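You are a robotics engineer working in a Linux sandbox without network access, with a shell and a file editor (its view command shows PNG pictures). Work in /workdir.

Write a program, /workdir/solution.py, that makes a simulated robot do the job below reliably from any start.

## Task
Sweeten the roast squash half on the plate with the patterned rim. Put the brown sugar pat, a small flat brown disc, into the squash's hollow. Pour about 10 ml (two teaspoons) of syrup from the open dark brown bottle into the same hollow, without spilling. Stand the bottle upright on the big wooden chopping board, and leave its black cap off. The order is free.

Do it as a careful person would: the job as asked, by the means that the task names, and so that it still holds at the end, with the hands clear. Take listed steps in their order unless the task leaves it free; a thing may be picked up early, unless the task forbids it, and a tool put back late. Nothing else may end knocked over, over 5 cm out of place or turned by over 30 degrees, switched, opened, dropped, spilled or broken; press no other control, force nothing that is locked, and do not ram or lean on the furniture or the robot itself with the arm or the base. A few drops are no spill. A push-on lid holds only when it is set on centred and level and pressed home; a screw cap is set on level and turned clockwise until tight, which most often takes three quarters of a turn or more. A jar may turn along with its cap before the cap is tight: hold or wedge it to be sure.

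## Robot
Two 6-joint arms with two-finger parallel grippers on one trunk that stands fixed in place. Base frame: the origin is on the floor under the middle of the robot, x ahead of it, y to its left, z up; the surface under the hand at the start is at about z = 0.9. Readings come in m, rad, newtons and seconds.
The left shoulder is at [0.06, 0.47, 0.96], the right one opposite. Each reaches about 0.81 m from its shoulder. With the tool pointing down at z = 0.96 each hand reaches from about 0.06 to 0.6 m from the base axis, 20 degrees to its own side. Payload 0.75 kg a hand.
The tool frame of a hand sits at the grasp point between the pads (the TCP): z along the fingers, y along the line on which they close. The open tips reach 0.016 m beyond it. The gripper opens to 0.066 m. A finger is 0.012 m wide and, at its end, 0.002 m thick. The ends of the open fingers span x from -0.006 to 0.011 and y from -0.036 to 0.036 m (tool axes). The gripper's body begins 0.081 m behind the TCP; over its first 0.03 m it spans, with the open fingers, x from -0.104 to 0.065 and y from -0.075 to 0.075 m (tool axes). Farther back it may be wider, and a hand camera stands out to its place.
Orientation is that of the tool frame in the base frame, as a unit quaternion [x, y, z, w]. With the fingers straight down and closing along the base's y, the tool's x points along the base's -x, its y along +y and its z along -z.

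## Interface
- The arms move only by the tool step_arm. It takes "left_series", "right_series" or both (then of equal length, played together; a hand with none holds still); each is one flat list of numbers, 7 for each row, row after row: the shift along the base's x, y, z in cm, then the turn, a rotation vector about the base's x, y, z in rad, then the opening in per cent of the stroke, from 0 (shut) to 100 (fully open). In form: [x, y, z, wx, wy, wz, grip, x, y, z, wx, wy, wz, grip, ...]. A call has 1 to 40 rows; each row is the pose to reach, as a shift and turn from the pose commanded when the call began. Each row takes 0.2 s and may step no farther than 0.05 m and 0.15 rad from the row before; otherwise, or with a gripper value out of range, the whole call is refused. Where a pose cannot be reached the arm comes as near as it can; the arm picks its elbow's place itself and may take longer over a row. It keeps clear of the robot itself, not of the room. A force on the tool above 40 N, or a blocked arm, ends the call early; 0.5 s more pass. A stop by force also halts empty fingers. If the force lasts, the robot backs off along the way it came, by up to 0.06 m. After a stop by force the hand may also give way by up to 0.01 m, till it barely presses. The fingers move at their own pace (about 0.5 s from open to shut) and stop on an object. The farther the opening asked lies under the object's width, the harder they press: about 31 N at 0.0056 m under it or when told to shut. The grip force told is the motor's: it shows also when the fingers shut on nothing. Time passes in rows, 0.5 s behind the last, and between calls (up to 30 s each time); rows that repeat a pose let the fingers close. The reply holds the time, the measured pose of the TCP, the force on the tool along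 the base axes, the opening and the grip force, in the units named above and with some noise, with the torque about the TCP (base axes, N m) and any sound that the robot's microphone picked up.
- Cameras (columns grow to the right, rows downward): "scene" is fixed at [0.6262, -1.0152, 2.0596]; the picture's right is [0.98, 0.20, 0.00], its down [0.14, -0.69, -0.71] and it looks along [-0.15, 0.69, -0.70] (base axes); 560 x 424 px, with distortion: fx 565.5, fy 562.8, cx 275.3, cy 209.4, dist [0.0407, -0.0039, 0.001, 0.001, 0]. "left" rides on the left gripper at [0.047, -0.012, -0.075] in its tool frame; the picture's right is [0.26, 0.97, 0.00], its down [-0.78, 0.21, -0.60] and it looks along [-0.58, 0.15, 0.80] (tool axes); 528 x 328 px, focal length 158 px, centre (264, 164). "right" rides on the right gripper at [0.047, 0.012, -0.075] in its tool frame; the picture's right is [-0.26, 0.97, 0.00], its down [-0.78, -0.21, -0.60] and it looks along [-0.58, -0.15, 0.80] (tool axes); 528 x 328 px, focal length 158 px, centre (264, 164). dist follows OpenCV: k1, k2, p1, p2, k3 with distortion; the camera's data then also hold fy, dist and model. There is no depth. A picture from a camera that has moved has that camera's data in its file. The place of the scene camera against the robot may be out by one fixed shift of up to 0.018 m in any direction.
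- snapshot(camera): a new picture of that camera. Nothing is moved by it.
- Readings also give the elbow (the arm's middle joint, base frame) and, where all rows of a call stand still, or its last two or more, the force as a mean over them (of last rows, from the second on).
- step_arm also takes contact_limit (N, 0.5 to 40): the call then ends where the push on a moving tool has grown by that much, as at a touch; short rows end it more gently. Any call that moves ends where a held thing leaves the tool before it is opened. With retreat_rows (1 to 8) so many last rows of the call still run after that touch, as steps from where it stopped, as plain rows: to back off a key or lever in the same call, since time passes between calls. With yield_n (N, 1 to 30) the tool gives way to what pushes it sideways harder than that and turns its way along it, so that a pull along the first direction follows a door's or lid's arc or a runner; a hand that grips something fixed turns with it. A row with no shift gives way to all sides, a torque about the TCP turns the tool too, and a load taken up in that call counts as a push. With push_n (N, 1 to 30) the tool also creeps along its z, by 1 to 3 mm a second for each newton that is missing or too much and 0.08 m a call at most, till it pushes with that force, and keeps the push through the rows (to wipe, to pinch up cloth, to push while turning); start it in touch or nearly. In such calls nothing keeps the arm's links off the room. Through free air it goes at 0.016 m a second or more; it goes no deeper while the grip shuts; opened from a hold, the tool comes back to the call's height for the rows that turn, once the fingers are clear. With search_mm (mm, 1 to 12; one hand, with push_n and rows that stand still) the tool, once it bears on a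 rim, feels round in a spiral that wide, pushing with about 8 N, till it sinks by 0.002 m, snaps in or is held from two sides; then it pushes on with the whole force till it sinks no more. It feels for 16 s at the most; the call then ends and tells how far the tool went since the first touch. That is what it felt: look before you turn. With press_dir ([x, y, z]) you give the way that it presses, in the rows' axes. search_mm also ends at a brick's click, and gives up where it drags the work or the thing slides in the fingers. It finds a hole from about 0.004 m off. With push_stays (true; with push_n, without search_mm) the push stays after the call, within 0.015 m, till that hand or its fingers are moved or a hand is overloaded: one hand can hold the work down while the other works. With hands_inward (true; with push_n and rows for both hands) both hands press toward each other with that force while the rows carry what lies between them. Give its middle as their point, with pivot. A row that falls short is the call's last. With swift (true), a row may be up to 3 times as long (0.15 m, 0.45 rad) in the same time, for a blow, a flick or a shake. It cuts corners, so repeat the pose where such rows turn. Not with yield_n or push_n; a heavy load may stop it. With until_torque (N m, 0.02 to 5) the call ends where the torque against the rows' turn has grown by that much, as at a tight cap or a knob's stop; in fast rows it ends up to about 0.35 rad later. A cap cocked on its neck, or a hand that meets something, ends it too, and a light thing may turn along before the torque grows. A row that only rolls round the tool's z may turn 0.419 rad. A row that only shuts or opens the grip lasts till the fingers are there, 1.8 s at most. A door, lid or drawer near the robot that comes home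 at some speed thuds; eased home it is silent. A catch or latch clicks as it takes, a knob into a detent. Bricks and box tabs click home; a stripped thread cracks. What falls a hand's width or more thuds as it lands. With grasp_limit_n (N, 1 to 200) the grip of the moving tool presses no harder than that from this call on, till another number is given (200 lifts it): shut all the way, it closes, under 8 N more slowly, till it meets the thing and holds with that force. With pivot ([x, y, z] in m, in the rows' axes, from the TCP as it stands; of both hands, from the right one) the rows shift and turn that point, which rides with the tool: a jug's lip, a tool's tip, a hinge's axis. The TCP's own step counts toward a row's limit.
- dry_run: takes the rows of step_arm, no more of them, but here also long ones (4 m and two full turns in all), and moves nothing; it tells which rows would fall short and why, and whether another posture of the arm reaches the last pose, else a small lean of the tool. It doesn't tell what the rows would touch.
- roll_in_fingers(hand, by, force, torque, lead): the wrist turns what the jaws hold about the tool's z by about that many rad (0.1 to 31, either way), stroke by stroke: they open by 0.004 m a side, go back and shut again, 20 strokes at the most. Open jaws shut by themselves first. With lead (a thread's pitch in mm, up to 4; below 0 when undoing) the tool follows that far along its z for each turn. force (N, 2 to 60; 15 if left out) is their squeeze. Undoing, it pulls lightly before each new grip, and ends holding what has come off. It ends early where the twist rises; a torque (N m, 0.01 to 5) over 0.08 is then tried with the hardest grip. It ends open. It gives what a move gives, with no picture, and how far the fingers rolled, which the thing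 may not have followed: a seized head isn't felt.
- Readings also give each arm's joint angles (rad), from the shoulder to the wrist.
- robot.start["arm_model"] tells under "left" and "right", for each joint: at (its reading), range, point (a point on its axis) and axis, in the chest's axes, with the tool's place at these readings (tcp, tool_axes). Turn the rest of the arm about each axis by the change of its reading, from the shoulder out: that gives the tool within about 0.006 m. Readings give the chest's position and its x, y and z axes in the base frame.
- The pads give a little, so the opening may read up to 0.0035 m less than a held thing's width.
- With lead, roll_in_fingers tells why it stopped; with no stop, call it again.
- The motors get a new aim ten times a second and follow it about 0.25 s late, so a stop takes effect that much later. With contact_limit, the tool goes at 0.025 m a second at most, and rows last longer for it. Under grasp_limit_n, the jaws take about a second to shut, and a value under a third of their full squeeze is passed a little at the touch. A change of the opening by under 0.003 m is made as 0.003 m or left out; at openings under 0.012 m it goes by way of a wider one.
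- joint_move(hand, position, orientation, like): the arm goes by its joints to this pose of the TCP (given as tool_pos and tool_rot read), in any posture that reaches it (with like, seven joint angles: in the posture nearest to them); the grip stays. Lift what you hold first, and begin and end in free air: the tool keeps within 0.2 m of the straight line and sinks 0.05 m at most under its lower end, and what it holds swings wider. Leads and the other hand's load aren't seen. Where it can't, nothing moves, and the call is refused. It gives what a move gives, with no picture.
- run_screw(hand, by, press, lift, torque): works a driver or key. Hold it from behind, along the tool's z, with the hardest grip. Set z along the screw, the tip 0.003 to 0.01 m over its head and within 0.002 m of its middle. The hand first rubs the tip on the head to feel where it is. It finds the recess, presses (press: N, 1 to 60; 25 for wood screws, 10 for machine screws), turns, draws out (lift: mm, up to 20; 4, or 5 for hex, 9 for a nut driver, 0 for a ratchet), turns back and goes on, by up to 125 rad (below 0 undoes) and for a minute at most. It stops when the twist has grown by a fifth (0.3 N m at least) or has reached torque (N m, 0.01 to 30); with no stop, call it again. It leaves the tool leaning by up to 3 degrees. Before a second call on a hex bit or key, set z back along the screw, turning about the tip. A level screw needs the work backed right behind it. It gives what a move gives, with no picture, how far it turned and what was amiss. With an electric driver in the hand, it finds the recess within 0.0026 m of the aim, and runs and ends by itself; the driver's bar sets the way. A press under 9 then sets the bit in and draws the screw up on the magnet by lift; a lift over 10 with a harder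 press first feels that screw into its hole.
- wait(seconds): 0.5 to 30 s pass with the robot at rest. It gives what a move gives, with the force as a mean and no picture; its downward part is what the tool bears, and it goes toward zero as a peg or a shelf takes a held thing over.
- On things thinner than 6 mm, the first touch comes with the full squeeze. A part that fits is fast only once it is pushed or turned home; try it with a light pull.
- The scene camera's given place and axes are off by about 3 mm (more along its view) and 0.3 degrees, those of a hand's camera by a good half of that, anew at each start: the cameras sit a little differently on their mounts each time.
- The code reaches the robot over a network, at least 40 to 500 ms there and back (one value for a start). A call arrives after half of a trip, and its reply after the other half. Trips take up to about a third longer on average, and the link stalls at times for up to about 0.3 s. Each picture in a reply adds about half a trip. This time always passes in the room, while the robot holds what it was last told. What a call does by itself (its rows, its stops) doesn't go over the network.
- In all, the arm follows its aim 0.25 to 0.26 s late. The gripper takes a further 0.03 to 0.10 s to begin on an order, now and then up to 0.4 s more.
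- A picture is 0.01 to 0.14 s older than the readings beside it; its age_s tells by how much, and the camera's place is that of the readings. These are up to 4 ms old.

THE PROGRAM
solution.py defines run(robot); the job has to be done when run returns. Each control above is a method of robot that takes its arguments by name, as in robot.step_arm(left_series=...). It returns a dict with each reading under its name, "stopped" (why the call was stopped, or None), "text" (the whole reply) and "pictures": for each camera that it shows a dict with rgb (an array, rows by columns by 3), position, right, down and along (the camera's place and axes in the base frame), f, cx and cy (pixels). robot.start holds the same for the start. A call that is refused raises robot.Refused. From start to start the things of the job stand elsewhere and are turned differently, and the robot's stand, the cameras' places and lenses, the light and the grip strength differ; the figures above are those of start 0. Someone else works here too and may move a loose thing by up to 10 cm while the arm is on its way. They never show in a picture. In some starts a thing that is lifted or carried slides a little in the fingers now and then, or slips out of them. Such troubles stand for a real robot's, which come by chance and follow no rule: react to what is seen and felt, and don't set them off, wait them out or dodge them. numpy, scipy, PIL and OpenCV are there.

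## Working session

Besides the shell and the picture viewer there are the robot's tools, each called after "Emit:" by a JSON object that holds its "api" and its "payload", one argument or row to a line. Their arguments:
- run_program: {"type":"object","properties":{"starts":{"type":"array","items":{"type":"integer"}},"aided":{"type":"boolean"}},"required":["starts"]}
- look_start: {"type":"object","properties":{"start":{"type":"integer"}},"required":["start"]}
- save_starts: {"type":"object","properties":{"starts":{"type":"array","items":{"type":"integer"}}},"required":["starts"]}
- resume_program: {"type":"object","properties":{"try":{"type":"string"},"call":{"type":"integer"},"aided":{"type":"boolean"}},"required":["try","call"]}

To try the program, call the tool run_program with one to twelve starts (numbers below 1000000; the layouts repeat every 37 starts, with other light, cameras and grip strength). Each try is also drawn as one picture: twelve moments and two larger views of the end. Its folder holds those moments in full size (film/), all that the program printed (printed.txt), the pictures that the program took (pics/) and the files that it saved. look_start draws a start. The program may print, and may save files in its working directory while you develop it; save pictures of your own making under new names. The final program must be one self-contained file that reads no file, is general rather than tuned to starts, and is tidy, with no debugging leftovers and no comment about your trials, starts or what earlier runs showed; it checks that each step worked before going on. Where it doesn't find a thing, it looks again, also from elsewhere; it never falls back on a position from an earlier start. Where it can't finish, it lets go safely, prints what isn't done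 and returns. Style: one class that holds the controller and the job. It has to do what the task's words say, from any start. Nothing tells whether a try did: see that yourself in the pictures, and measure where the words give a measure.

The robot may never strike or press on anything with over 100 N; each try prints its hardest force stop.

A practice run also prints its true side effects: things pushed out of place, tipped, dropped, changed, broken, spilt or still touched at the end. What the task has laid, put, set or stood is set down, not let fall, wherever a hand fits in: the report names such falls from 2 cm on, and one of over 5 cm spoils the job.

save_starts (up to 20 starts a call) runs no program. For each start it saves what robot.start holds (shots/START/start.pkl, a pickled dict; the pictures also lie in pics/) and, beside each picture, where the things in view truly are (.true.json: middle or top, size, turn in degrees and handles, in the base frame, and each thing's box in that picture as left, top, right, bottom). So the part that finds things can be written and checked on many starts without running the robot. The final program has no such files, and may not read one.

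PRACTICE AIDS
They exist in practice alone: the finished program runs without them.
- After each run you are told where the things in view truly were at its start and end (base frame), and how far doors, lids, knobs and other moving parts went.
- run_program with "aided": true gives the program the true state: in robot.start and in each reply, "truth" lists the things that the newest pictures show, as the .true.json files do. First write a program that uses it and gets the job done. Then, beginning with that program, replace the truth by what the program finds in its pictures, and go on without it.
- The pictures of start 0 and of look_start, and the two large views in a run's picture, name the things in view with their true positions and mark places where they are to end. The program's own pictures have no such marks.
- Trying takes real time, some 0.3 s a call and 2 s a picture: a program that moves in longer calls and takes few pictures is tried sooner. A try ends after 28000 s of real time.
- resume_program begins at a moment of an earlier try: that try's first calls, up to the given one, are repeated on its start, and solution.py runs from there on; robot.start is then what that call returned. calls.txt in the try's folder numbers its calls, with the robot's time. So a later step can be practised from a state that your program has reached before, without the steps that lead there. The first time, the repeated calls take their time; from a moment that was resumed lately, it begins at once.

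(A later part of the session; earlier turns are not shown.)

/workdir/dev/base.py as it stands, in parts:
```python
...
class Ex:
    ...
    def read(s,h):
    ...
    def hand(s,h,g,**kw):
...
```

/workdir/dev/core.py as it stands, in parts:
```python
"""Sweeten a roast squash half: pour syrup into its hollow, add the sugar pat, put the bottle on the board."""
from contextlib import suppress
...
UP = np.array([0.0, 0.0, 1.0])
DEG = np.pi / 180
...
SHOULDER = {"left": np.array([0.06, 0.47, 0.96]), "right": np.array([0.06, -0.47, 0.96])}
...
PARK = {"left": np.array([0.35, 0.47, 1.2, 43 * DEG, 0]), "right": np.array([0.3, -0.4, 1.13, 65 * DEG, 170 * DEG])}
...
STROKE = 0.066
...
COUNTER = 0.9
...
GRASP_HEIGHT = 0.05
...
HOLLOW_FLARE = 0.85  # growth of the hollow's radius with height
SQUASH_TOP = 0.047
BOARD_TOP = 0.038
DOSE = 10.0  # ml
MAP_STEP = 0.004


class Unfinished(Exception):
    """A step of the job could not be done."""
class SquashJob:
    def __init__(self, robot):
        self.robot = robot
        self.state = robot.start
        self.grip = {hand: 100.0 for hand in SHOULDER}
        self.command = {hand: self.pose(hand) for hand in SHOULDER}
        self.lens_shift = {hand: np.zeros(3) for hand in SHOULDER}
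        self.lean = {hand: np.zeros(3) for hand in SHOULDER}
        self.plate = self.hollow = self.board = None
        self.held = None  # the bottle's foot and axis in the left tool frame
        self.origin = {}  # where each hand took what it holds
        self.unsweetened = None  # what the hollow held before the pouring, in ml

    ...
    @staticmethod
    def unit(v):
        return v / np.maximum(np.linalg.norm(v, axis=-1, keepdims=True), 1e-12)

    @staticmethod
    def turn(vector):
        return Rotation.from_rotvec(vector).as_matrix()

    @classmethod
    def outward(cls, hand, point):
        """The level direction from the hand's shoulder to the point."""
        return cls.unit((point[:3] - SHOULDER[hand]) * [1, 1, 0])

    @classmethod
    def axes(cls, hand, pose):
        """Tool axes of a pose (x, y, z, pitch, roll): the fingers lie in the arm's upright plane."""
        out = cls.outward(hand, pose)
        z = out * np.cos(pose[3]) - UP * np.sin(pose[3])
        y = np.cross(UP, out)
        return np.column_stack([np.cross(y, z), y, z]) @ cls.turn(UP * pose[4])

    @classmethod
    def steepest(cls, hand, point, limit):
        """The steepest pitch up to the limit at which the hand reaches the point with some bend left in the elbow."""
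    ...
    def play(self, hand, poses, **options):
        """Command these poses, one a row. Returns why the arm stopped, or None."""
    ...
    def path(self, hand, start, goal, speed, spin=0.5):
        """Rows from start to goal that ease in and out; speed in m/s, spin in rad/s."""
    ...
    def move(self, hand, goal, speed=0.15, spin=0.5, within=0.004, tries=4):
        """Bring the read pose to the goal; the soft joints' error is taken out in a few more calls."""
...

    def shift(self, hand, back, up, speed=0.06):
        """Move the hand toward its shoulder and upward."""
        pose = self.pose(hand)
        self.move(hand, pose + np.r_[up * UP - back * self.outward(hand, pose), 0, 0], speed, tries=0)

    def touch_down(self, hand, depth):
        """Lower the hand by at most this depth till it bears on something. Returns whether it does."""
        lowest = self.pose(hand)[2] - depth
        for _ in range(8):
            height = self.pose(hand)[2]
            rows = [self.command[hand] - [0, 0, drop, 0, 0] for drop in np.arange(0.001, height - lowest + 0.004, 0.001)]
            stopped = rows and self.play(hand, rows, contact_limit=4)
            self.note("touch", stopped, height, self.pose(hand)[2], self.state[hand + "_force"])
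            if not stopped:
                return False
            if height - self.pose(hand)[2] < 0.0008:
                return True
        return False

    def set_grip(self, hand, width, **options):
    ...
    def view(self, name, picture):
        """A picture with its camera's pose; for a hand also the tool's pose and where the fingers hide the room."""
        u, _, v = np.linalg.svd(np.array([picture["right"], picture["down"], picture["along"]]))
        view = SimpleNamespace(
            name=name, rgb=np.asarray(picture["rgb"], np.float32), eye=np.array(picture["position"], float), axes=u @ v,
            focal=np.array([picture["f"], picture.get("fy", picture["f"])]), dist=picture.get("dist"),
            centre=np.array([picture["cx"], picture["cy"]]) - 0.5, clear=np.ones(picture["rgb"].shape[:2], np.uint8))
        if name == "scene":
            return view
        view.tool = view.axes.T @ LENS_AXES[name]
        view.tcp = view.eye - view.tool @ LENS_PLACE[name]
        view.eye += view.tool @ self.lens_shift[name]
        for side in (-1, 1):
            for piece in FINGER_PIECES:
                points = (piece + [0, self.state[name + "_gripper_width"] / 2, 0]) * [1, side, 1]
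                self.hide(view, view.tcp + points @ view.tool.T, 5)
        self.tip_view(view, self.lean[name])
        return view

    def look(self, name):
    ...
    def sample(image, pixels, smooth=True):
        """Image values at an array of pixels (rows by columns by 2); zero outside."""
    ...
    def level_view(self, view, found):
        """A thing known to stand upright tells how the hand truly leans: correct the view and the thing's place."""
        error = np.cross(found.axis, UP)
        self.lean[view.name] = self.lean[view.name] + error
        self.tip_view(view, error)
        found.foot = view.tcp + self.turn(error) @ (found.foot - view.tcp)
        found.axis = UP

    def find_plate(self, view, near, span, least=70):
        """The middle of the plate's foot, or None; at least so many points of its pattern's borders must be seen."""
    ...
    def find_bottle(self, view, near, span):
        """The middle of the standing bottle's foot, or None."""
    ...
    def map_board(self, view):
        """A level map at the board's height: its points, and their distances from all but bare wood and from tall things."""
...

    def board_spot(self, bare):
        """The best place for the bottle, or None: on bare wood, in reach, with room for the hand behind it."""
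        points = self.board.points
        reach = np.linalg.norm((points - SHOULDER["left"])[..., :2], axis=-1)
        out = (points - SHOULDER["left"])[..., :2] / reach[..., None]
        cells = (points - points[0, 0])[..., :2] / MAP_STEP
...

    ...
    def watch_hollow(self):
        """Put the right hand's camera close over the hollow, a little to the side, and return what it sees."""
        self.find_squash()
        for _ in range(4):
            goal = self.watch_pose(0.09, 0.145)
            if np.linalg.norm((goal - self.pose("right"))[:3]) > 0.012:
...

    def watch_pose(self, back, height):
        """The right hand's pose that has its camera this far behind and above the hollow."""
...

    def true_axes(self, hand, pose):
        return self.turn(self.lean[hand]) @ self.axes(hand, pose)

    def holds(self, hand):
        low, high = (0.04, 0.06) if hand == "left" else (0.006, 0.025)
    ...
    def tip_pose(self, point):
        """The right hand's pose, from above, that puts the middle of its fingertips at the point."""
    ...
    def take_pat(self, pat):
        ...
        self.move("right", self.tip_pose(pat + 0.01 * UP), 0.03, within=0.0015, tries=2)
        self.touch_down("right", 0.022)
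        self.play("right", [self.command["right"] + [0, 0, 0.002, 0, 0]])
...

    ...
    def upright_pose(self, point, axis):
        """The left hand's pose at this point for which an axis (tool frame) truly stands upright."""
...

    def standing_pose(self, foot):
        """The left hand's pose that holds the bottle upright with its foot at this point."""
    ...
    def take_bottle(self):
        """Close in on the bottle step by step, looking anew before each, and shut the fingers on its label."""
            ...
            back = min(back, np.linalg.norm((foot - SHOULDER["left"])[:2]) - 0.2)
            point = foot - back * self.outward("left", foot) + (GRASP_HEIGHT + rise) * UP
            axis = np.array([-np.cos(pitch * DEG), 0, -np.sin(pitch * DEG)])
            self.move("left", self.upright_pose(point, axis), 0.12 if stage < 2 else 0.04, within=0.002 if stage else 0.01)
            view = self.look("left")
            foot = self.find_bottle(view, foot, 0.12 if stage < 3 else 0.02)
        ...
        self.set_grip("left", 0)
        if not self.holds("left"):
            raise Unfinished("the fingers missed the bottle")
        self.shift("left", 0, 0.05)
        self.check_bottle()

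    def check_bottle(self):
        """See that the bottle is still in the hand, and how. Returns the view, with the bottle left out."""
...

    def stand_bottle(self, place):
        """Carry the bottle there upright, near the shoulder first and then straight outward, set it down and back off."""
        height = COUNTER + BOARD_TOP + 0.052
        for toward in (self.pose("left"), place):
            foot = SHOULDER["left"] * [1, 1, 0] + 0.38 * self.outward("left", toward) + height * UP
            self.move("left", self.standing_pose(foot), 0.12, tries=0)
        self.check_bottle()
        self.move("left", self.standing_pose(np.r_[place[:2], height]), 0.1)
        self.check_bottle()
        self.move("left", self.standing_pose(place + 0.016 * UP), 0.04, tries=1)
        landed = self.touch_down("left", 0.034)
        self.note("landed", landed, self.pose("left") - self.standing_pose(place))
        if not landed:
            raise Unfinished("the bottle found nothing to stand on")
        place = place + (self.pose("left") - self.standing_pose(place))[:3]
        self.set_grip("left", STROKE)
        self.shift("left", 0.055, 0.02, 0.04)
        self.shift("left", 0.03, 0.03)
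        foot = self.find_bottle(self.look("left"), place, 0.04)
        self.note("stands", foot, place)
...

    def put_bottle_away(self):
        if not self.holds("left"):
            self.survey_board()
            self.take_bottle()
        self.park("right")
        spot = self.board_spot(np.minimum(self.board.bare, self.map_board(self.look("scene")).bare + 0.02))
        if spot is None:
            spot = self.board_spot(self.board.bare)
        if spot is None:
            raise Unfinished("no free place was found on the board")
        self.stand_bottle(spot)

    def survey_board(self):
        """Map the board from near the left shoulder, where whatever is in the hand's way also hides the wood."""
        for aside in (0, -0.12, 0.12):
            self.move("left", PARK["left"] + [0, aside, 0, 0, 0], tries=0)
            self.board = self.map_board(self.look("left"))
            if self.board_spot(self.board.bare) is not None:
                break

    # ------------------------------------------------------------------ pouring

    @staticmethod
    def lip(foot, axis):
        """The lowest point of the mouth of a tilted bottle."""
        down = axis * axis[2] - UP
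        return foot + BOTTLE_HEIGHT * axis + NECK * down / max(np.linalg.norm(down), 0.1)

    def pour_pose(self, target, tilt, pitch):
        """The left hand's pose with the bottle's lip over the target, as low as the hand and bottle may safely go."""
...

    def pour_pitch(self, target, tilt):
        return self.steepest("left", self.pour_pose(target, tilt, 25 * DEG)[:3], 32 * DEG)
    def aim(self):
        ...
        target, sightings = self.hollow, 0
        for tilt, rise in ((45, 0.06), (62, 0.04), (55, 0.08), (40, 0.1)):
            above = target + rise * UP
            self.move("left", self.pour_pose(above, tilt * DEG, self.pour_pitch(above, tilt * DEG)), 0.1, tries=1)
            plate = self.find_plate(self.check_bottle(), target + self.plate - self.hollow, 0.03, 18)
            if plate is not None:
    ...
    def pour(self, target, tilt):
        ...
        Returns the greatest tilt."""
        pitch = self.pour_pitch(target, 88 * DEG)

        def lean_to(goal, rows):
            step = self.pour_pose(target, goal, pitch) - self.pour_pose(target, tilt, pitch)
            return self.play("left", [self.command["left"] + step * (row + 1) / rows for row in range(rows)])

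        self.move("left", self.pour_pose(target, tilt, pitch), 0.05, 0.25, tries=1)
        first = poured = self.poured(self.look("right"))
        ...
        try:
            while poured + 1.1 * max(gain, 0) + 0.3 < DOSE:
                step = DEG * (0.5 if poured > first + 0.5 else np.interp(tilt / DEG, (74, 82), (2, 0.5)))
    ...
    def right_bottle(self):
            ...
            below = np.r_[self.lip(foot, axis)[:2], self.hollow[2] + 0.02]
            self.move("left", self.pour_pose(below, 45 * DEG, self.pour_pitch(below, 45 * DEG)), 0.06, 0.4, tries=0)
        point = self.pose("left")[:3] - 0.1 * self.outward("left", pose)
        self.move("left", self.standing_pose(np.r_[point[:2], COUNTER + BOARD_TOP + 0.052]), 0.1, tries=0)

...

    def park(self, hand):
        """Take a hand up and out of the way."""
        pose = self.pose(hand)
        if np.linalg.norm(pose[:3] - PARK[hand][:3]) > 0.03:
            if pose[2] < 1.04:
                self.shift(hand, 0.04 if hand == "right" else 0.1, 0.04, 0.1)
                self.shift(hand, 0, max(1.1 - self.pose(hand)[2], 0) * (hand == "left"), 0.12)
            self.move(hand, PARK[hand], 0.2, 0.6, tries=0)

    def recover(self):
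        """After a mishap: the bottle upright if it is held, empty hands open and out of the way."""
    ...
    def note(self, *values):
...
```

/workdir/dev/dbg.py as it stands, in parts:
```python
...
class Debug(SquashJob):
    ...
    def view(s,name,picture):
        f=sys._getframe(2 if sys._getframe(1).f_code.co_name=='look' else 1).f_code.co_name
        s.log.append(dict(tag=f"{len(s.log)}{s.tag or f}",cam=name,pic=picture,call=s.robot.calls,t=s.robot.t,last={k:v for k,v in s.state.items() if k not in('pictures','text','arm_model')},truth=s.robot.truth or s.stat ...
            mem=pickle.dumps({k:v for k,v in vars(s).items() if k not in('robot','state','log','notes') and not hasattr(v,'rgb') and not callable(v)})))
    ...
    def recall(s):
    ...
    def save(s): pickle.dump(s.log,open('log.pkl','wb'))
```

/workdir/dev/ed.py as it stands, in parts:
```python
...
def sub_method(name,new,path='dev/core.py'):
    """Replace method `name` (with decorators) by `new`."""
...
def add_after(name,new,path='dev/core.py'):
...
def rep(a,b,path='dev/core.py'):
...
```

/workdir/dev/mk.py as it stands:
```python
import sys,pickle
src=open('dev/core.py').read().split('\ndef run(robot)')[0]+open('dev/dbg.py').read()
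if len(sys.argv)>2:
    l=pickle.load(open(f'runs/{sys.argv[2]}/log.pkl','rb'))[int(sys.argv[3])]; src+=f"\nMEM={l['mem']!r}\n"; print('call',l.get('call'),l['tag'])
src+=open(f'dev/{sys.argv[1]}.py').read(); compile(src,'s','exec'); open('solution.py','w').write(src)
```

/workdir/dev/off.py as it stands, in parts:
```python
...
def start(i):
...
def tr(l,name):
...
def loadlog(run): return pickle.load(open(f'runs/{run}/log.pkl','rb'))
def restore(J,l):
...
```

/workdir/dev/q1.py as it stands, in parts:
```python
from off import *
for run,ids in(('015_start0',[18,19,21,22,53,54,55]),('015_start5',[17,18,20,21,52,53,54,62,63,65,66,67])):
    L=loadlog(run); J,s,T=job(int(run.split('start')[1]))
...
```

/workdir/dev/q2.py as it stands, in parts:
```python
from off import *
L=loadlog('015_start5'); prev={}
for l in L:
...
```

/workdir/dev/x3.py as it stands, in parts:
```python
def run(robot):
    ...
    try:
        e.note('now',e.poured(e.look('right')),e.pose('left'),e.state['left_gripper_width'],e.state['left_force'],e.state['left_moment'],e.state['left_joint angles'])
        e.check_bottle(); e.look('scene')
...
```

View /workdir/dev/m0.png

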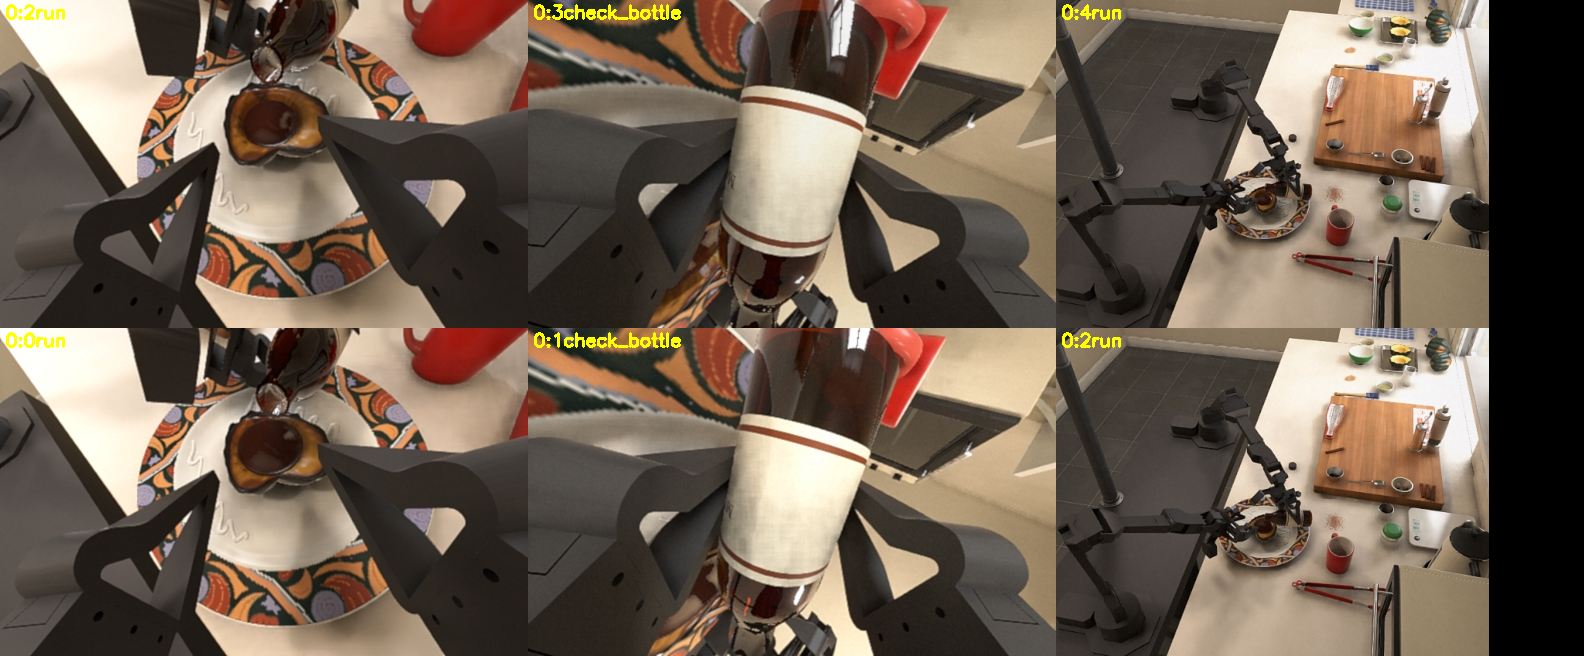

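```bash
cd /workdir; cp dev/core.py dev/core_v2.py; python3 - <<'E'
import sys,pickle; sys.path.insert(0,'dev')
s=pickle.load(open('shots/0/start.pkl','rb')); print([(j['range']) for j in s['arm_model']['left']['joints']] if 'joints' in s['arm_model']['left'] else s['arm_model']['left'])
from off import *
for r in('015_start0','015_start5'): print(sorted(set(l['last']['left_gripper_width'] for l in loadlog(r)[19:53])))
from ed import *
rep('''"""Sweeten a roast squash half: pour syrup into its hollow, add the sugar pat, put the bottle on the board."""''',
    '''"""Sweeten a roast squash half: lay the sugar pat in its hollow, pour syrup on it, stand the bottle on the board."""''')
rep('''        self.lean = {hand: np.zeros(3) for hand in SHOULDER}
        self.plate = self.hollow = self.board = None
''','''        self.lean = {hand: np.zeros(3) for hand in SHOULDER}  # true minus read turn, about the arm's own axes
        self.plate = self.hollow = None
        self.survey = None  # the left camera's view of the board
''')
add_after('outward','''
    @classmethod
    def bearing(cls, hand, point):
        """The arm's own axes at this point: outward, to the left and up."""
        out = cls.outward(hand, point)
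        return np.column_stack([out, np.cross(UP, out), UP])
''')
sub_method('true_axes','')
add_after('axes','''
    def true_axes(self, hand, pose):
        return self.turn(self.bearing(hand, pose) @ self.lean[hand]) @ self.axes(hand, pose)
''')
rep('''        self.tip_view(view, self.lean[name])
        return view
''','''        view.lean = np.zeros(3)
        self.tip_view(view)
        return view
''')
sub_method('tip_view','''
    def tip_view(self, view):
        """Turn a hand's view about its TCP to the lean now known for that hand."""
        turn = self.turn(self.bearing(view.name, view.tcp) @ (self.lean[view.name] - view.lean))
        view.lean = self.lean[view.name]
        view.eye = view.tcp + turn @ (view.eye - view.tcp)
        view.axes = view.axes @ turn.T
        view.tool = turn @ view.tool
''')
rep('''        self.lean[view.name] = self.lean[view.name] + error
        self.tip_view(view, error)
''','''        self.lean[view.name] = view.lean + error @ self.bearing(view.name, view.tcp)
        self.tip_view(view)
''')
sub_method('shift','''
    def shift(self, hand, back, up, speed=0.06):
        """Move the hand toward its shoulder and upward."""
        pose = self.pose(hand)
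        self.move(hand, pose + np.r_[up * UP - back * self.outward(hand, pose), 0, 0], speed, within=0.01, tries=3)
''')
sub_method('touch_down','''
    def touch_down(self, hand, height):
        """Lower the fingertips till they touch what lies at about this height of the hand."""
        for _ in range(8):
            before = self.pose(hand)[2]
            rows = [self.command[hand] - [0, 0, drop, 0, 0] for drop in np.arange(0.001, before - height + 0.016, 0.001)]
            stopped = rows and self.play(hand, rows, contact_limit=4)
            self.note("touch", stopped, before, self.pose(hand)[2], height, self.state[hand + "_force"])
            if not stopped or before - 0.0008 < self.pose(hand)[2] < height + 0.007:
                break

    def set_down(self, hand, goal, slack=0.016):
        """Lower the hand till its load stands. Friction holds the joints at times, so only a lasting halt counts."""
        height, idle = self.pose(hand)[2], 0
        while height > goal[2] - slack and idle < 0.045:
            near = height < goal[2] + slack
            if near and idle > 0.01:
                self.play(hand, [self.command[hand] + [0, 0, 0.008, 0, 0]])
                return
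            step = (0 if near else 0.4) * (goal - self.pose(hand))
            step[2] = -0.004 if near else -0.008
            if self.play(hand, [self.command[hand] + step / 2, self.command[hand] + step]):
                break
            idle -= step[2]
            if self.pose(hand)[2] < height - 0.002:
                height, idle = self.pose(hand)[2], 0
            self.note("down", self.pose(hand) - goal, idle, self.state[hand + "_force"])
        raise Unfinished("the load did not come to stand")
''')
rep('''self.touch_down("right", 0.022)''','''self.touch_down("right", self.tip_pose(pat)[2])''')
sub_method('board_spot','''
    def board_spot(self, board, bare):
        """The best place for the bottle, or None: on bare wood, in reach, with room for the hand behind it."""
        points = board.points
        reach = np.linalg.norm((points - SHOULDER["left"])[..., :2], axis=-1)
        out = (points - SHOULDER["left"])[..., :2] / reach[..., None]
        cells = (points - points[0, 0])[..., :2] / MAP_STEP
        room = np.min([self.sample(board.open, cells - back * out / MAP_STEP) for back in np.arange(0, 0.25, 0.03)], 0)
        score = np.minimum(np.minimum(bare, room - 0.07) / 0.11, 1) * (reach < 0.73) - 0.3 * np.abs(reach - 0.6)
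        best = np.unravel_index(np.argmax(score), score.shape)
        self.note("boardspot", points[best], bare[best], room[best], reach[best])
        return points[best] if bare[best] > 0.04 and room[best] > 0.1 and reach[best] < 0.73 else None
''')
sub_method('stand_bottle','''
    def stand_bottle(self, place):
        """Carry the bottle there upright, near the shoulder first and then straight outward; set it down and back off."""
        for toward in (self.pose("left"), place):
            foot = SHOULDER["left"] * [1, 1, 0] + 0.38 * self.outward("left", toward) + CARRY_HEIGHT * UP
            self.move("left", self.standing_pose(foot), 0.12, within=0.012, tries=1)
        self.check_bottle()
        self.move("left", self.standing_pose(np.r_[place[:2], CARRY_HEIGHT]), 0.1, within=0.006)
        self.check_bottle()
        self.set_down("left", self.standing_pose(place))
        self.set_grip("left", STROKE)
        self.shift("left", 0.055, 0.025, 0.04)
        self.move("left", self.facing_pose(place, 0.12, 0.08, 45), 0.1, tries=0)
        foot = self.find_bottle(self.look("left"), place, 0.05)
        self.note("stands", foot, place)
        self.park("left")
        if foot is None and self.find_bottle(self.look("scene"), place, 0.08) is None:
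            print("Not done: the bottle is not seen to stand where it was put.")
''')
add_after('standing_pose','''
    def facing_pose(self, foot, back, rise, pitch):
        """The left hand's pose this far behind and above its grasp of the standing bottle; the pitch in degrees."""
        point = foot - back * self.outward("left", foot) + (GRASP_HEIGHT + rise) * UP
        return self.upright_pose(point, np.array([-np.cos(pitch * DEG), 0, -np.sin(pitch * DEG)]))
''')
rep('''            point = foot - back * self.outward("left", foot) + (GRASP_HEIGHT + rise) * UP
            axis = np.array([-np.cos(pitch * DEG), 0, -np.sin(pitch * DEG)])
            self.move("left", self.upright_pose(point, axis), 0.12 if stage < 2 else 0.04, within=0.002 if stage else 0.01)
''','''            self.move("left", self.facing_pose(foot, back, rise, pitch), 0.12 if stage < 2 else 0.04,
                      within=0.002 if stage else 0.01)
''')
sub_method('put_bottle_away','''
    def put_bottle_away(self):
        self.fetch_bottle()
        self.park("right")
        board = self.map_board(self.survey)
        spot = self.board_spot(board, np.minimum(board.bare, self.map_board(self.look("scene")).bare + 0.02))
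        if spot is None:
            spot = self.board_spot(board, board.bare)
        if spot is None:
            raise Unfinished("no free place was found on the board")
        self.stand_bottle(spot)
''')
sub_method('survey_board','''
    def survey_board(self):
        """View the board from near the left shoulder, where whatever is in the hand's way also hides the wood."""
        for aside in (0, -0.12, 0.12):
            self.move("left", PARK["left"] + [0, aside, 0, 0, 0], tries=0)
            self.survey = self.look("left")
            board = self.map_board(self.survey)
            if self.board_spot(board, board.bare) is not None:
                break

    def fetch_bottle(self):
        """Unless the bottle is in the hand: survey the board while the camera's view is free, then take the bottle."""
        if not self.holds("left"):
            self.survey_board()
            self.take_bottle()
            self.tip_view(self.survey)
''')
rep('''        if not self.holds("left"):
            self.survey_board()
            self.take_bottle()
        if self.poured''','''        self.fetch_bottle()
        if self.poured''')
rep('''BOARD_TOP = 0.038
''','''BOARD_TOP = 0.038
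CARRY_HEIGHT = COUNTER + BOARD_TOP + 0.052  # of the bottle's foot
POUR_HEIGHT = 0.095  # of the hand over the hollow's floor
POUR_PITCH = 4 * DEG
''')
rep('SQUASH_TOP = 0.047\n','')
sub_method('pour_pose','''
    def pour_pose(self, target, tilt):
        """The left hand's pose with the bottle's lip over the target.

        The hand is level, so a bottle that lies between the pads keeps its tilt even if it swivels there."""
        pose = np.r_[target + POUR_HEIGHT * UP, POUR_PITCH, tilt]
        for _ in range(8):
            axes = self.true_axes("left", pose)
            axis = axes @ self.held.axis
            pose[:2] = (target - self.lip(axes @ self.held.foot, axis))[:2]
            pose[4] += 1.2 * (tilt - np.arccos(axis[2]))
        return pose
''')
sub_method('pour_pitch','')
rep('''            above = target + rise * UP
            self.move("left", self.pour_pose(above, tilt * DEG, self.pour_pitch(above, tilt * DEG)), 0.1, tries=1)
''','''            self.move("left", self.pour_pose(target + rise * UP, tilt * DEG), 0.1, tries=1)
''')
rep('''        pitch = self.pour_pitch(target, 88 * DEG)

        def lean_to(goal, rows):
            step = self.pour_pose(target, goal, pitch) - self.pour_pose(target, tilt, pitch)''','''        def lean_to(goal, rows):
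            step = self.pour_pose(target, goal) - self.pour_pose(target, tilt)''')
rep('self.pour_pose(target, tilt, pitch), 0.05, 0.25, tries=1)','self.pour_pose(target, tilt), 0.05, 0.25, tries=2)')
rep('while poured + 1.1 * max(gain, 0) + 0.3 < DOSE:','while poured + 1.7 * max(gain, 0) + 0.4 < DOSE:')
rep('self.pour_pose(below, 45 * DEG, self.pour_pitch(below, 45 * DEG))','self.pour_pose(below, 45 * DEG)')
rep('np.r_[point[:2], COUNTER + BOARD_TOP + 0.052]','np.r_[point[:2], CARRY_HEIGHT]')
rep('goal = self.watch_pose(0.09, 0.145)','goal = self.watch_pose(0.105, 0.15)')
sub_method('park','''
    def park(self, hand):
        """Take a hand back, up and out of the way."""
        if np.linalg.norm((self.pose(hand) - PARK[hand])[:3]) > 0.03:
            if self.pose(hand)[2] < 1.04:
                self.shift(hand, 0.04 if hand == "right" else 0.1, 0.04, 0.1)
            pose = self.pose(hand)
            self.shift(hand, max(np.linalg.norm((pose - np.r_[SHOULDER[hand], 0, 0])[:2]) - 0.33, 0), max(1.13 - pose[2], 0), 0.15)
            self.move(hand, PARK[hand], 0.2, 0.6, tries=0)
''')
E
cat > dev/x4.py <<'E'
def run(robot):
    e=Debug(robot); e.recall()
    for h in e.lean: e.lean[h]=e.lean[h]@e.bearing(h,e.pose(h))
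    try:
        e.shift('left',0,0.025); e.watch_hollow()
        target=e.hollow
        for tilt,rise in((35,0.06),(45,0.06),(45,0.02),(62,0.04),(62,0.01),(75,0.05),(75,0.0)):
            e.move('left',e.pour_pose(target+rise*UP,tilt*DEG),0.1,tries=1)
            keep=e.lean['left']; v=e.check_bottle()
            plate=e.find_plate(v,target+e.plate-e.hollow,0.03,18)
            e.note('aim',tilt,rise,e.pose('left'),e.state['left_joint angles'],None if plate is None else plate-e.plate,e.lean['left']/DEG)
            if plate is not None: target=plate+e.hollow-e.plate
        e.look('right'); e.look('scene')
    finally: e.save()
E
python3 dev/mk.py x4 015_start0 20
```

```text
{'at': [1.04022, 0.19391, 0.0, 1.02556, 0.0014, 1.93243, 1.03952], 'range': [[-3.05433, 3.05433], [-1.81514, 1.22173], [0.0, 0.0], [0.03491, 3.10669], [-3.05433, 3.05433], [-1.8326, 2.19911], [-3.05433, 3.05433]], 'point': [[0.06, 0.47, -0.048], [0.06, 0.47, 0.0], [0.06, 0.47, 0.0], [0.1188, 0.3698, 0.2829], [0.2139, 0.2078, 0.3518], [0.2614, 0.1268, 0.3862], [0.2607, 0.1277, 0.2814]], 'axis': [[0.0, 0.0, -1.0], [0.8625, 0.5061, 0.0], [0.0, 0.0, 0.0], [0.8625, 0.5061, 0.0], [-0.4752, 0.8098, -0.3442], [0.8627, 0.5057, -0.0013], [0.0063, -0.0081, 0.9999]], 'slides': [False, False, False, False, False, False, False], 'tcp': [0.2602, 0.1284, 0.1864], 'tool_axes': [[-1.0, 0.0003, 0.0055], [0.0004, 1.0, 0.0081], [-0.0055, 0.0081, -1.0]]}
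[0.051, 0.0515]
[0.0518]
call 59 20watch_hollow
```

Emit:
{"api": "resume_program", "payload": {
  "try": "015_start0",
  "call": 59,
  "aided": true
}}

```text
start 0: the program ran to its end; ended at 103 s after 25 calls; force stops 0; side effects: syrup bottle tipped; syrup bottle is still touched; syrup bottle does not stay where it was left; picture: runs/028_start0/film.png
truly, at the start (base frame, m): brown sugar pat middle [0.281, -0.401, 0.905], turned -172.0 degrees; squash top [0.41, -0.1, 0.919], turned -90.0 degrees; maple syrup bottle middle [0.435, 0.129, 0.975], turned -25.0 degrees; roast squash half middle [0.406, -0.107, 0.927], turned -90.0 degrees; butcher block board middle [0.774, 0.433, 0.919], turned -90.0 degrees; patterned plate middle [0.41, -0.1, 0.913], turned -90.0 degrees; syrup bottle cap middle [0.45, 0.25, 0.909], turned -90.0 degrees; steel vanilla cup middle [0.615, 0.182, 0.953], turned -90.0 degrees; mug middle [0.66, -0.16, 0.947], turned 110.0 degrees
truly, at the end (base frame, m): brown sugar pat middle [0.411, -0.099, 0.923], turned -144.0 degrees; squash top [0.41, -0.1, 0.919], turned -90.0 degrees; maple syrup bottle middle [0.485, -0.081, 1.043], turned -72.0 degrees; roast squash half middle [0.406, -0.107, 0.927], turned -90.0 degrees; butcher block board middle [0.774, 0.433, 0.919], turned -90.0 degrees; patterned plate middle [0.41, -0.1, 0.913], turned -90.0 degrees; mug middle [0.66, -0.16, 0.947], turned 110.0 degrees; tongs middle [0.686, -0.27, 0.915], turned 0.0 degrees; steel vanilla cup middle [0.615, 0.182, 0.953], turned -90.0 degrees; dial middle [0.825, -0.045, 0.948], turned to 0.0 degrees (shut 0.0, open 355.0); kitchen timer middle [0.825, -0.045, 0.917], turned -90.0 degrees; steel peppercorn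 cup middle [0.805, 0.06, 0.923], turned -90.0 degrees; syrup bottle cap middle [0.45, 0.25, 0.909], turned -90.0 degrees; tasting spoon middle [0.73, 0.178, 0.945], turned 3.0 degrees; kitchen scale tare button middle [0.909, -0.03, 0.919], slid to -0.0 (shut 0.0, open 0.002); whole nutmeg middle [0.843, 0.175, 0.949], turned -82.0 degrees
truly, parts that move: top baking cabinet drawer slides from 0 (shut) to 475 (open) mm: 0 at the start, 0 to 0 on the way, 0 at the end; second baking cabinet drawer slides from 0 (shut) to 475 (open) mm: 0 at the start, 0 to 0 on the way, 0 at the end; dial turns from 0 (shut) to 355 (open) degrees: 0 at the start, 0 to 0 on the way, 0 at the end; kitchen scale tare button slides from 0 (shut) to 2 (open) mm: -0 at the start, -0 to -0 on the way, -0 at the end
```

```bash
cd /workdir; cat runs/028_start0/notes.txt | cut -c1-230; python3 - <<'E'
import sys; sys.path.insert(0,'dev')
from off import *
for l in loadlog('028_start0'):
    t=tr(l,'maple syrup bottle'); print(l['tag'],t and (t['centre'],t['tilt'],t['yaw'],t['foot_top_z']))
E
python3 dev/show.py 4 0.9 028_start0
```

```text
[76.8 c2 p0] plate right [ 0.4066 -0.0941  0.9011] 0.9706 165
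[76.8 c2 p0] hollow [ 0.4072 -0.0941  0.925 ] 0.9167 44 0.0011 38 48
[82.0 c5 p1] held 0.64 48 [0.047  0.0004 0.0172] [-0.884   0.0125 -0.4673]
[82.0 c5 p1] plate left [ 0.3746 -0.1263  0.901 ] 0.0 0
[82.0 c5 p1] aim 35 0.06 [ 0.4736 -0.1241  1.0837  0.0473  0.4212] [0.962, 0.665, 0.0, 1.129, -0.005, -0.175, -0.417] None [-1.5885  0.6165  0.    ]
[85.7 c8 p2] held 0.6901 49 [0.0461 0.0011 0.0183] [-0.8643 -0.0016 -0.503 ]
[85.7 c8 p2] plate left [ 0.398  -0.1073  0.8972] 0.9565 22
[85.7 c8 p2] aim 45 0.06 [ 0.4888 -0.1011  1.0534  0.1097  0.7541] [0.929, 0.649, 0.0, 1.218, 0.049, -0.185, -0.803] [-0.0084 -0.0143 -0.0039] [-1.8037  0.2084  0.    ]
[88.7 c11 p3] held 0.6806 49 [0.048  0.0004 0.0156] [-0.8845  0.0005 -0.4664]
[88.7 c11 p3] plate left [ 0.3942 -0.1161  0.8944] 1.0 10
[88.7 c11 p3] aim 45 0.02 [ 0.4802 -0.1186  1.0464  0.0459  0.7093] [0.951, 0.702, 0.0, 1.192, 0.019, -0.278, -0.728] None [-1.8037  0.2084  0.    ]
[92.6 c14 p4] held 0.7083 51 [ 0.048  -0.0001  0.0155] [-0.8864 -0.0036 -0.4628]
[92.6 c14 p4] plate left [ 0.3975 -0.1075  0.8981] 0.9706 33
[92.6 c14 p4] aim 62 0.04 [ 0.4958 -0.1067  1.0385  0.0829  1.0816] [0.927, 0.703, 0.0, 1.19, 0.045, -0.239, -1.126] [-0.0094 -0.0141 -0.0027] [-2.1205  0.0163  0.    ]
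[95.4 c17 p5] held 0.6667 48 [0.0479 0.0002 0.0157] [-0.8856 -0.0058 -0.4644]
[95.4 c17 p5] plate left [ 0.3969 -0.1092  0.8983] 0.9143 32
[95.4 c17 p5] aim 62 0.01 [ 0.4927 -0.1025  1.0281  0.0627  1.0891] [0.925, 0.702, 0.0, 1.244, 0.024, -0.312, -1.114] [-0.0091 -0.015  -0.0031] [-1.9233 -0.1803  0.    ]
[98.6 c20 p6] held 0.7083 51 [0.0468 0.0006 0.0175] [-0.8718 -0.006  -0.4897]
[98.6 c20 p6] plate left [ 0.3985 -0.1073  0.8989] 0.9655 28
[98.6 c20 p6] aim 75 0.05 [ 0.5012 -0.1007  1.0548  0.0829  1.3417] [0.918, 0.679, 0.0, 1.178, 0.089, -0.204, -1.428] [-0.0086 -0.0134 -0.0017] [-2.1426 -0.1862  0.    ]
[101.5 c23 p7] held 0.6667 48 [0.0467 0.0006 0.0176] [-0.8703  0.0023 -0.4925]
[101.5 c23 p7] plate left [ 0.397  -0.1085  0.8987] 0.9333 28
[101.5 c23 p7] aim 75 0.0 [ 0.4977 -0.0981  1.0368  0.0271  1.3368] [0.918, 0.696, 0.0, 1.248, 0.044, -0.347, -1.379] [-0.0095 -0.014  -0.0023] [-2.0788 -0.12    0.    ]
0watch_hollow ([0.437, 0.128, 1.024], 2, -26.0, [0.948, 1.1])
1check_bottle ([0.469, -0.102, 1.102], 33, -47.0, [1.019, 1.186])
2check_bottle ([0.48, -0.082, 1.07], 45, -54.0, [0.989, 1.151])
3check_bottle ([0.472, -0.098, 1.061], 45, -54.0, [0.98, 1.143])
4check_bottle ([0.484, -0.089, 1.05], 61, -65.0, [0.98, 1.119])
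5check_bottle ([0.481, -0.084, 1.039], 62, -65.0, [0.97, 1.108])
6check_bottle ([0.488, -0.084, 1.063], 74, -71.0, [1.007, 1.118])
7check_bottle ([0.485, -0.08, 1.043], 76, -72.0, [0.989, 1.098])
8run ([0.485, -0.08, 1.043], 76, -72.0, [0.988, 1.097])
9run ([0.485, -0.081, 1.043], 76, -72.0, [0.988, 1.097])
```

View /workdir/dev/m0.png

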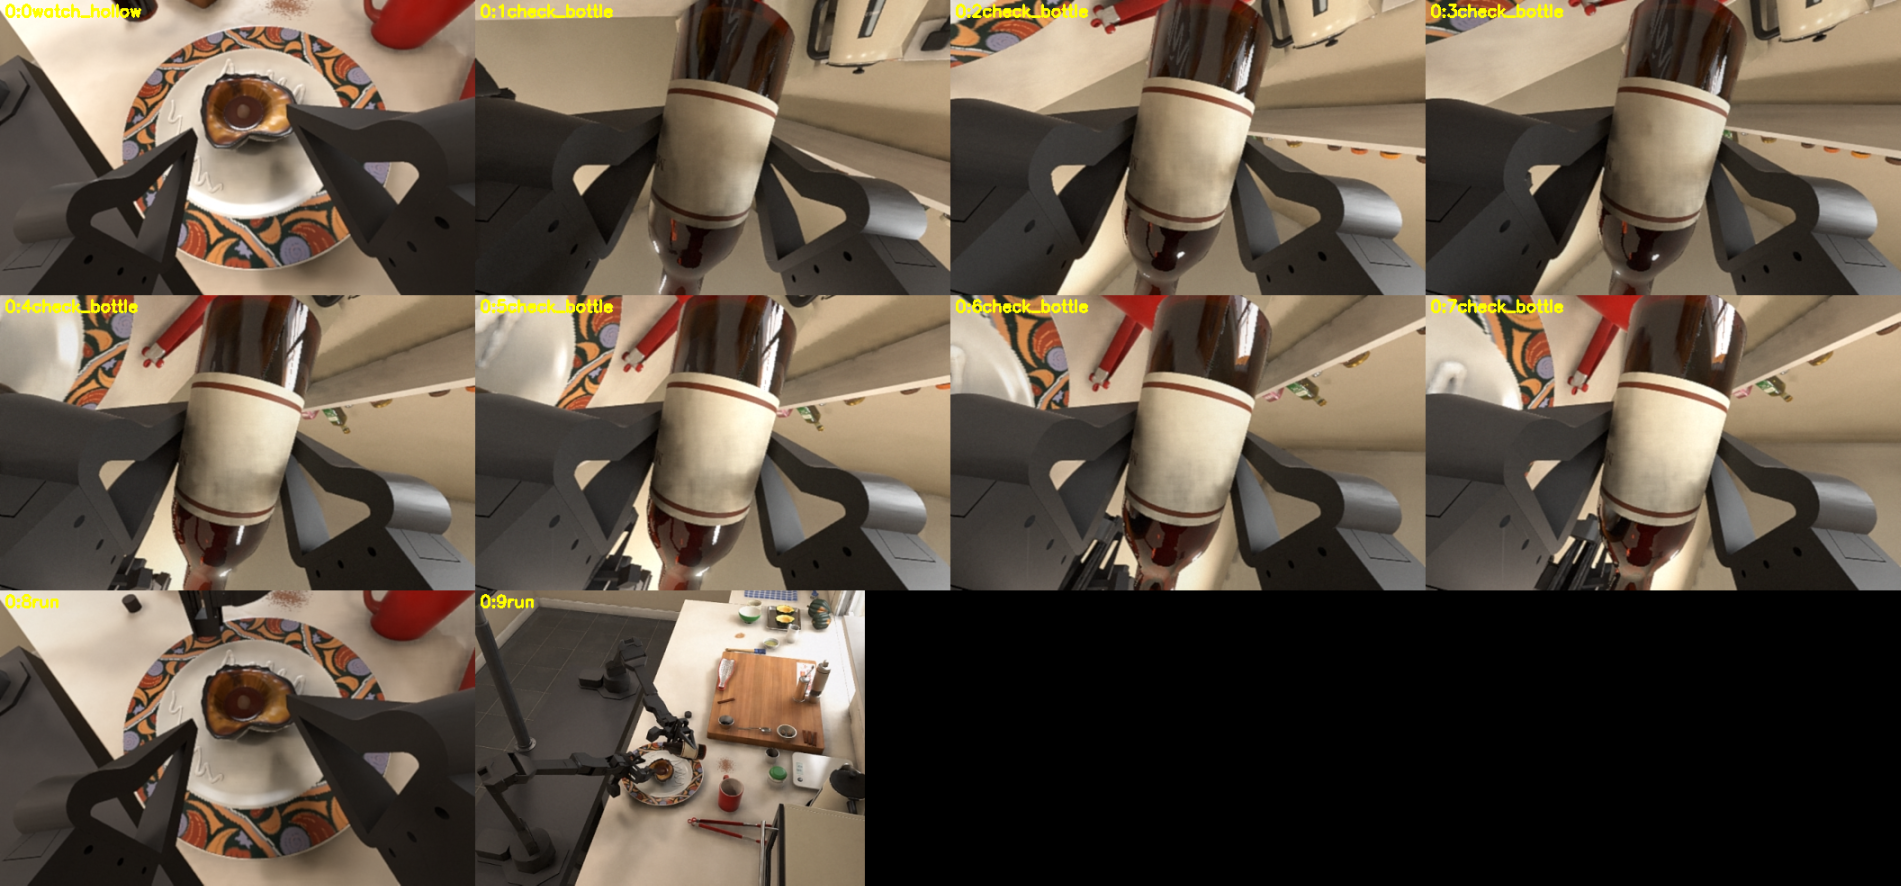

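```bash
cd /workdir; python3 - <<'E'
import sys; sys.path.insert(0,'dev')
from ed import *
sub_method('pour_pose','''
    def pour_pose(self, target, tilt, pitch=POUR_PITCH):
        """The left hand's pose with the bottle's lip over the target.

        For pouring the hand is all but level, so the bottle keeps its tilt even if it swivels between the pads."""
        pose = np.r_[target + POUR_HEIGHT * UP, pitch, tilt]
        for _ in range(8):
            pose[3] = self.steepest("left", pose[:3], pitch)
            axes = self.true_axes("left", pose)
            axis = axes @ self.held.axis
            pose[:2] = (target - self.lip(axes @ self.held.foot, axis))[:2]
            pose[4] += 1.2 * (tilt - np.arccos(axis[2]))
        return pose
''')
rep('''        for tilt, rise in ((45, 0.06), (62, 0.04), (55, 0.08), (40, 0.1)):
            self.move("left", self.pour_pose(target + rise * UP, tilt * DEG), 0.1, tries=1)
''','''        for tilt, rise, pitch in ((45, 0.06, 30), (62, 0.02, 4), (55, 0.08, 30), (64, 0.04, 4)):
            self.move("left", self.pour_pose(target + rise * UP, tilt * DEG, pitch * DEG), 0.1, tries=1)
''')
rep('self.pour_pose(target, tilt), 0.05, 0.25, tries=2)','self.pour_pose(target, tilt), 0.05, 0.25)')
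E
python3 dev/mk.py full
cat > dev/rp.py <<'E'
"""Short report of debug runs: rp.py RUN [v]"""
from off import *
import glob,re
def lipof(t):
    h=np.radians(t['yaw']); return h
for d in sorted(glob.glob(f'runs/{sys.argv[1]}_start*'),key=lambda d:int(d.split('start')[1])):
    N=open(d+'/notes.txt').read().splitlines(); print('==',d,open(d+'/printed.txt').read().strip()[:600])
    g=lambda k:[l.split('] ',1)[1][len(k)+1:] for l in N if l.split('] ',1)[1].startswith(k+' ')]
    P=[tuple(map(float,x.split())) for x in g('pour')]
    print('  pour',' '.join(f'{a:.1f}:{b:.1f}' for a,b in P if b>0.45),'| noise',np.round([min([b for a,b in P] or [0])],2),'=>',g('poured'))
    print('  shut',g('shut'),'patspot',g('patspot'),'spot',g('boardspot')[-1:],'stands',g('stands'))
    for l in N:
        if 'TROUBLE' in l: print('  ',l)
    L=pickle.load(open(d+'/log.pkl','rb')); J=SquashJob.__new__(SquashJob)
    ps=[l for l in L if l['tag'].endswith('pour') and tr(l,'maple syrup bottle')]
    if ps:
        l=ps[-1]; t=tr(l,'maple syrup bottle'); restore(J,l); p=J.pose('left'); a=J.true_axes('left',p)@J.held.axis
        lip=np.array(t['centre'])+0.075*a; h=[x for x in l['truth'] if x['name'].startswith('squash')][0]; h=h.get('top') or h.get('centre') or h
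        print('  lip-hollow',np.round((lip-np.array(h))*1000),'tilt',t['tilt'],round(np.degrees(np.arccos(a[2])),1),'lean',np.round(J.lean['left']/DEG,1),'aim',[re.sub(r'\s+',' ',x.split(']')[0]) for x in g('aim')])
    D=g('down'); print('  down',len(D),re.sub(r'\s+',' ',D[-1]) if D else '')
E
python3 -c "
import pickle
l=pickle.load(open('/workdir/runs/015_start0/log.pkl','rb'))[50]; print([x for x in l['truth'] if x['name'].startswith('squash')])"
```

```text
[{'name': 'squash', 'top': [0.41, -0.1, 0.919], 'size': [0.032, 0.032], 'yaw': -90.0}]
```

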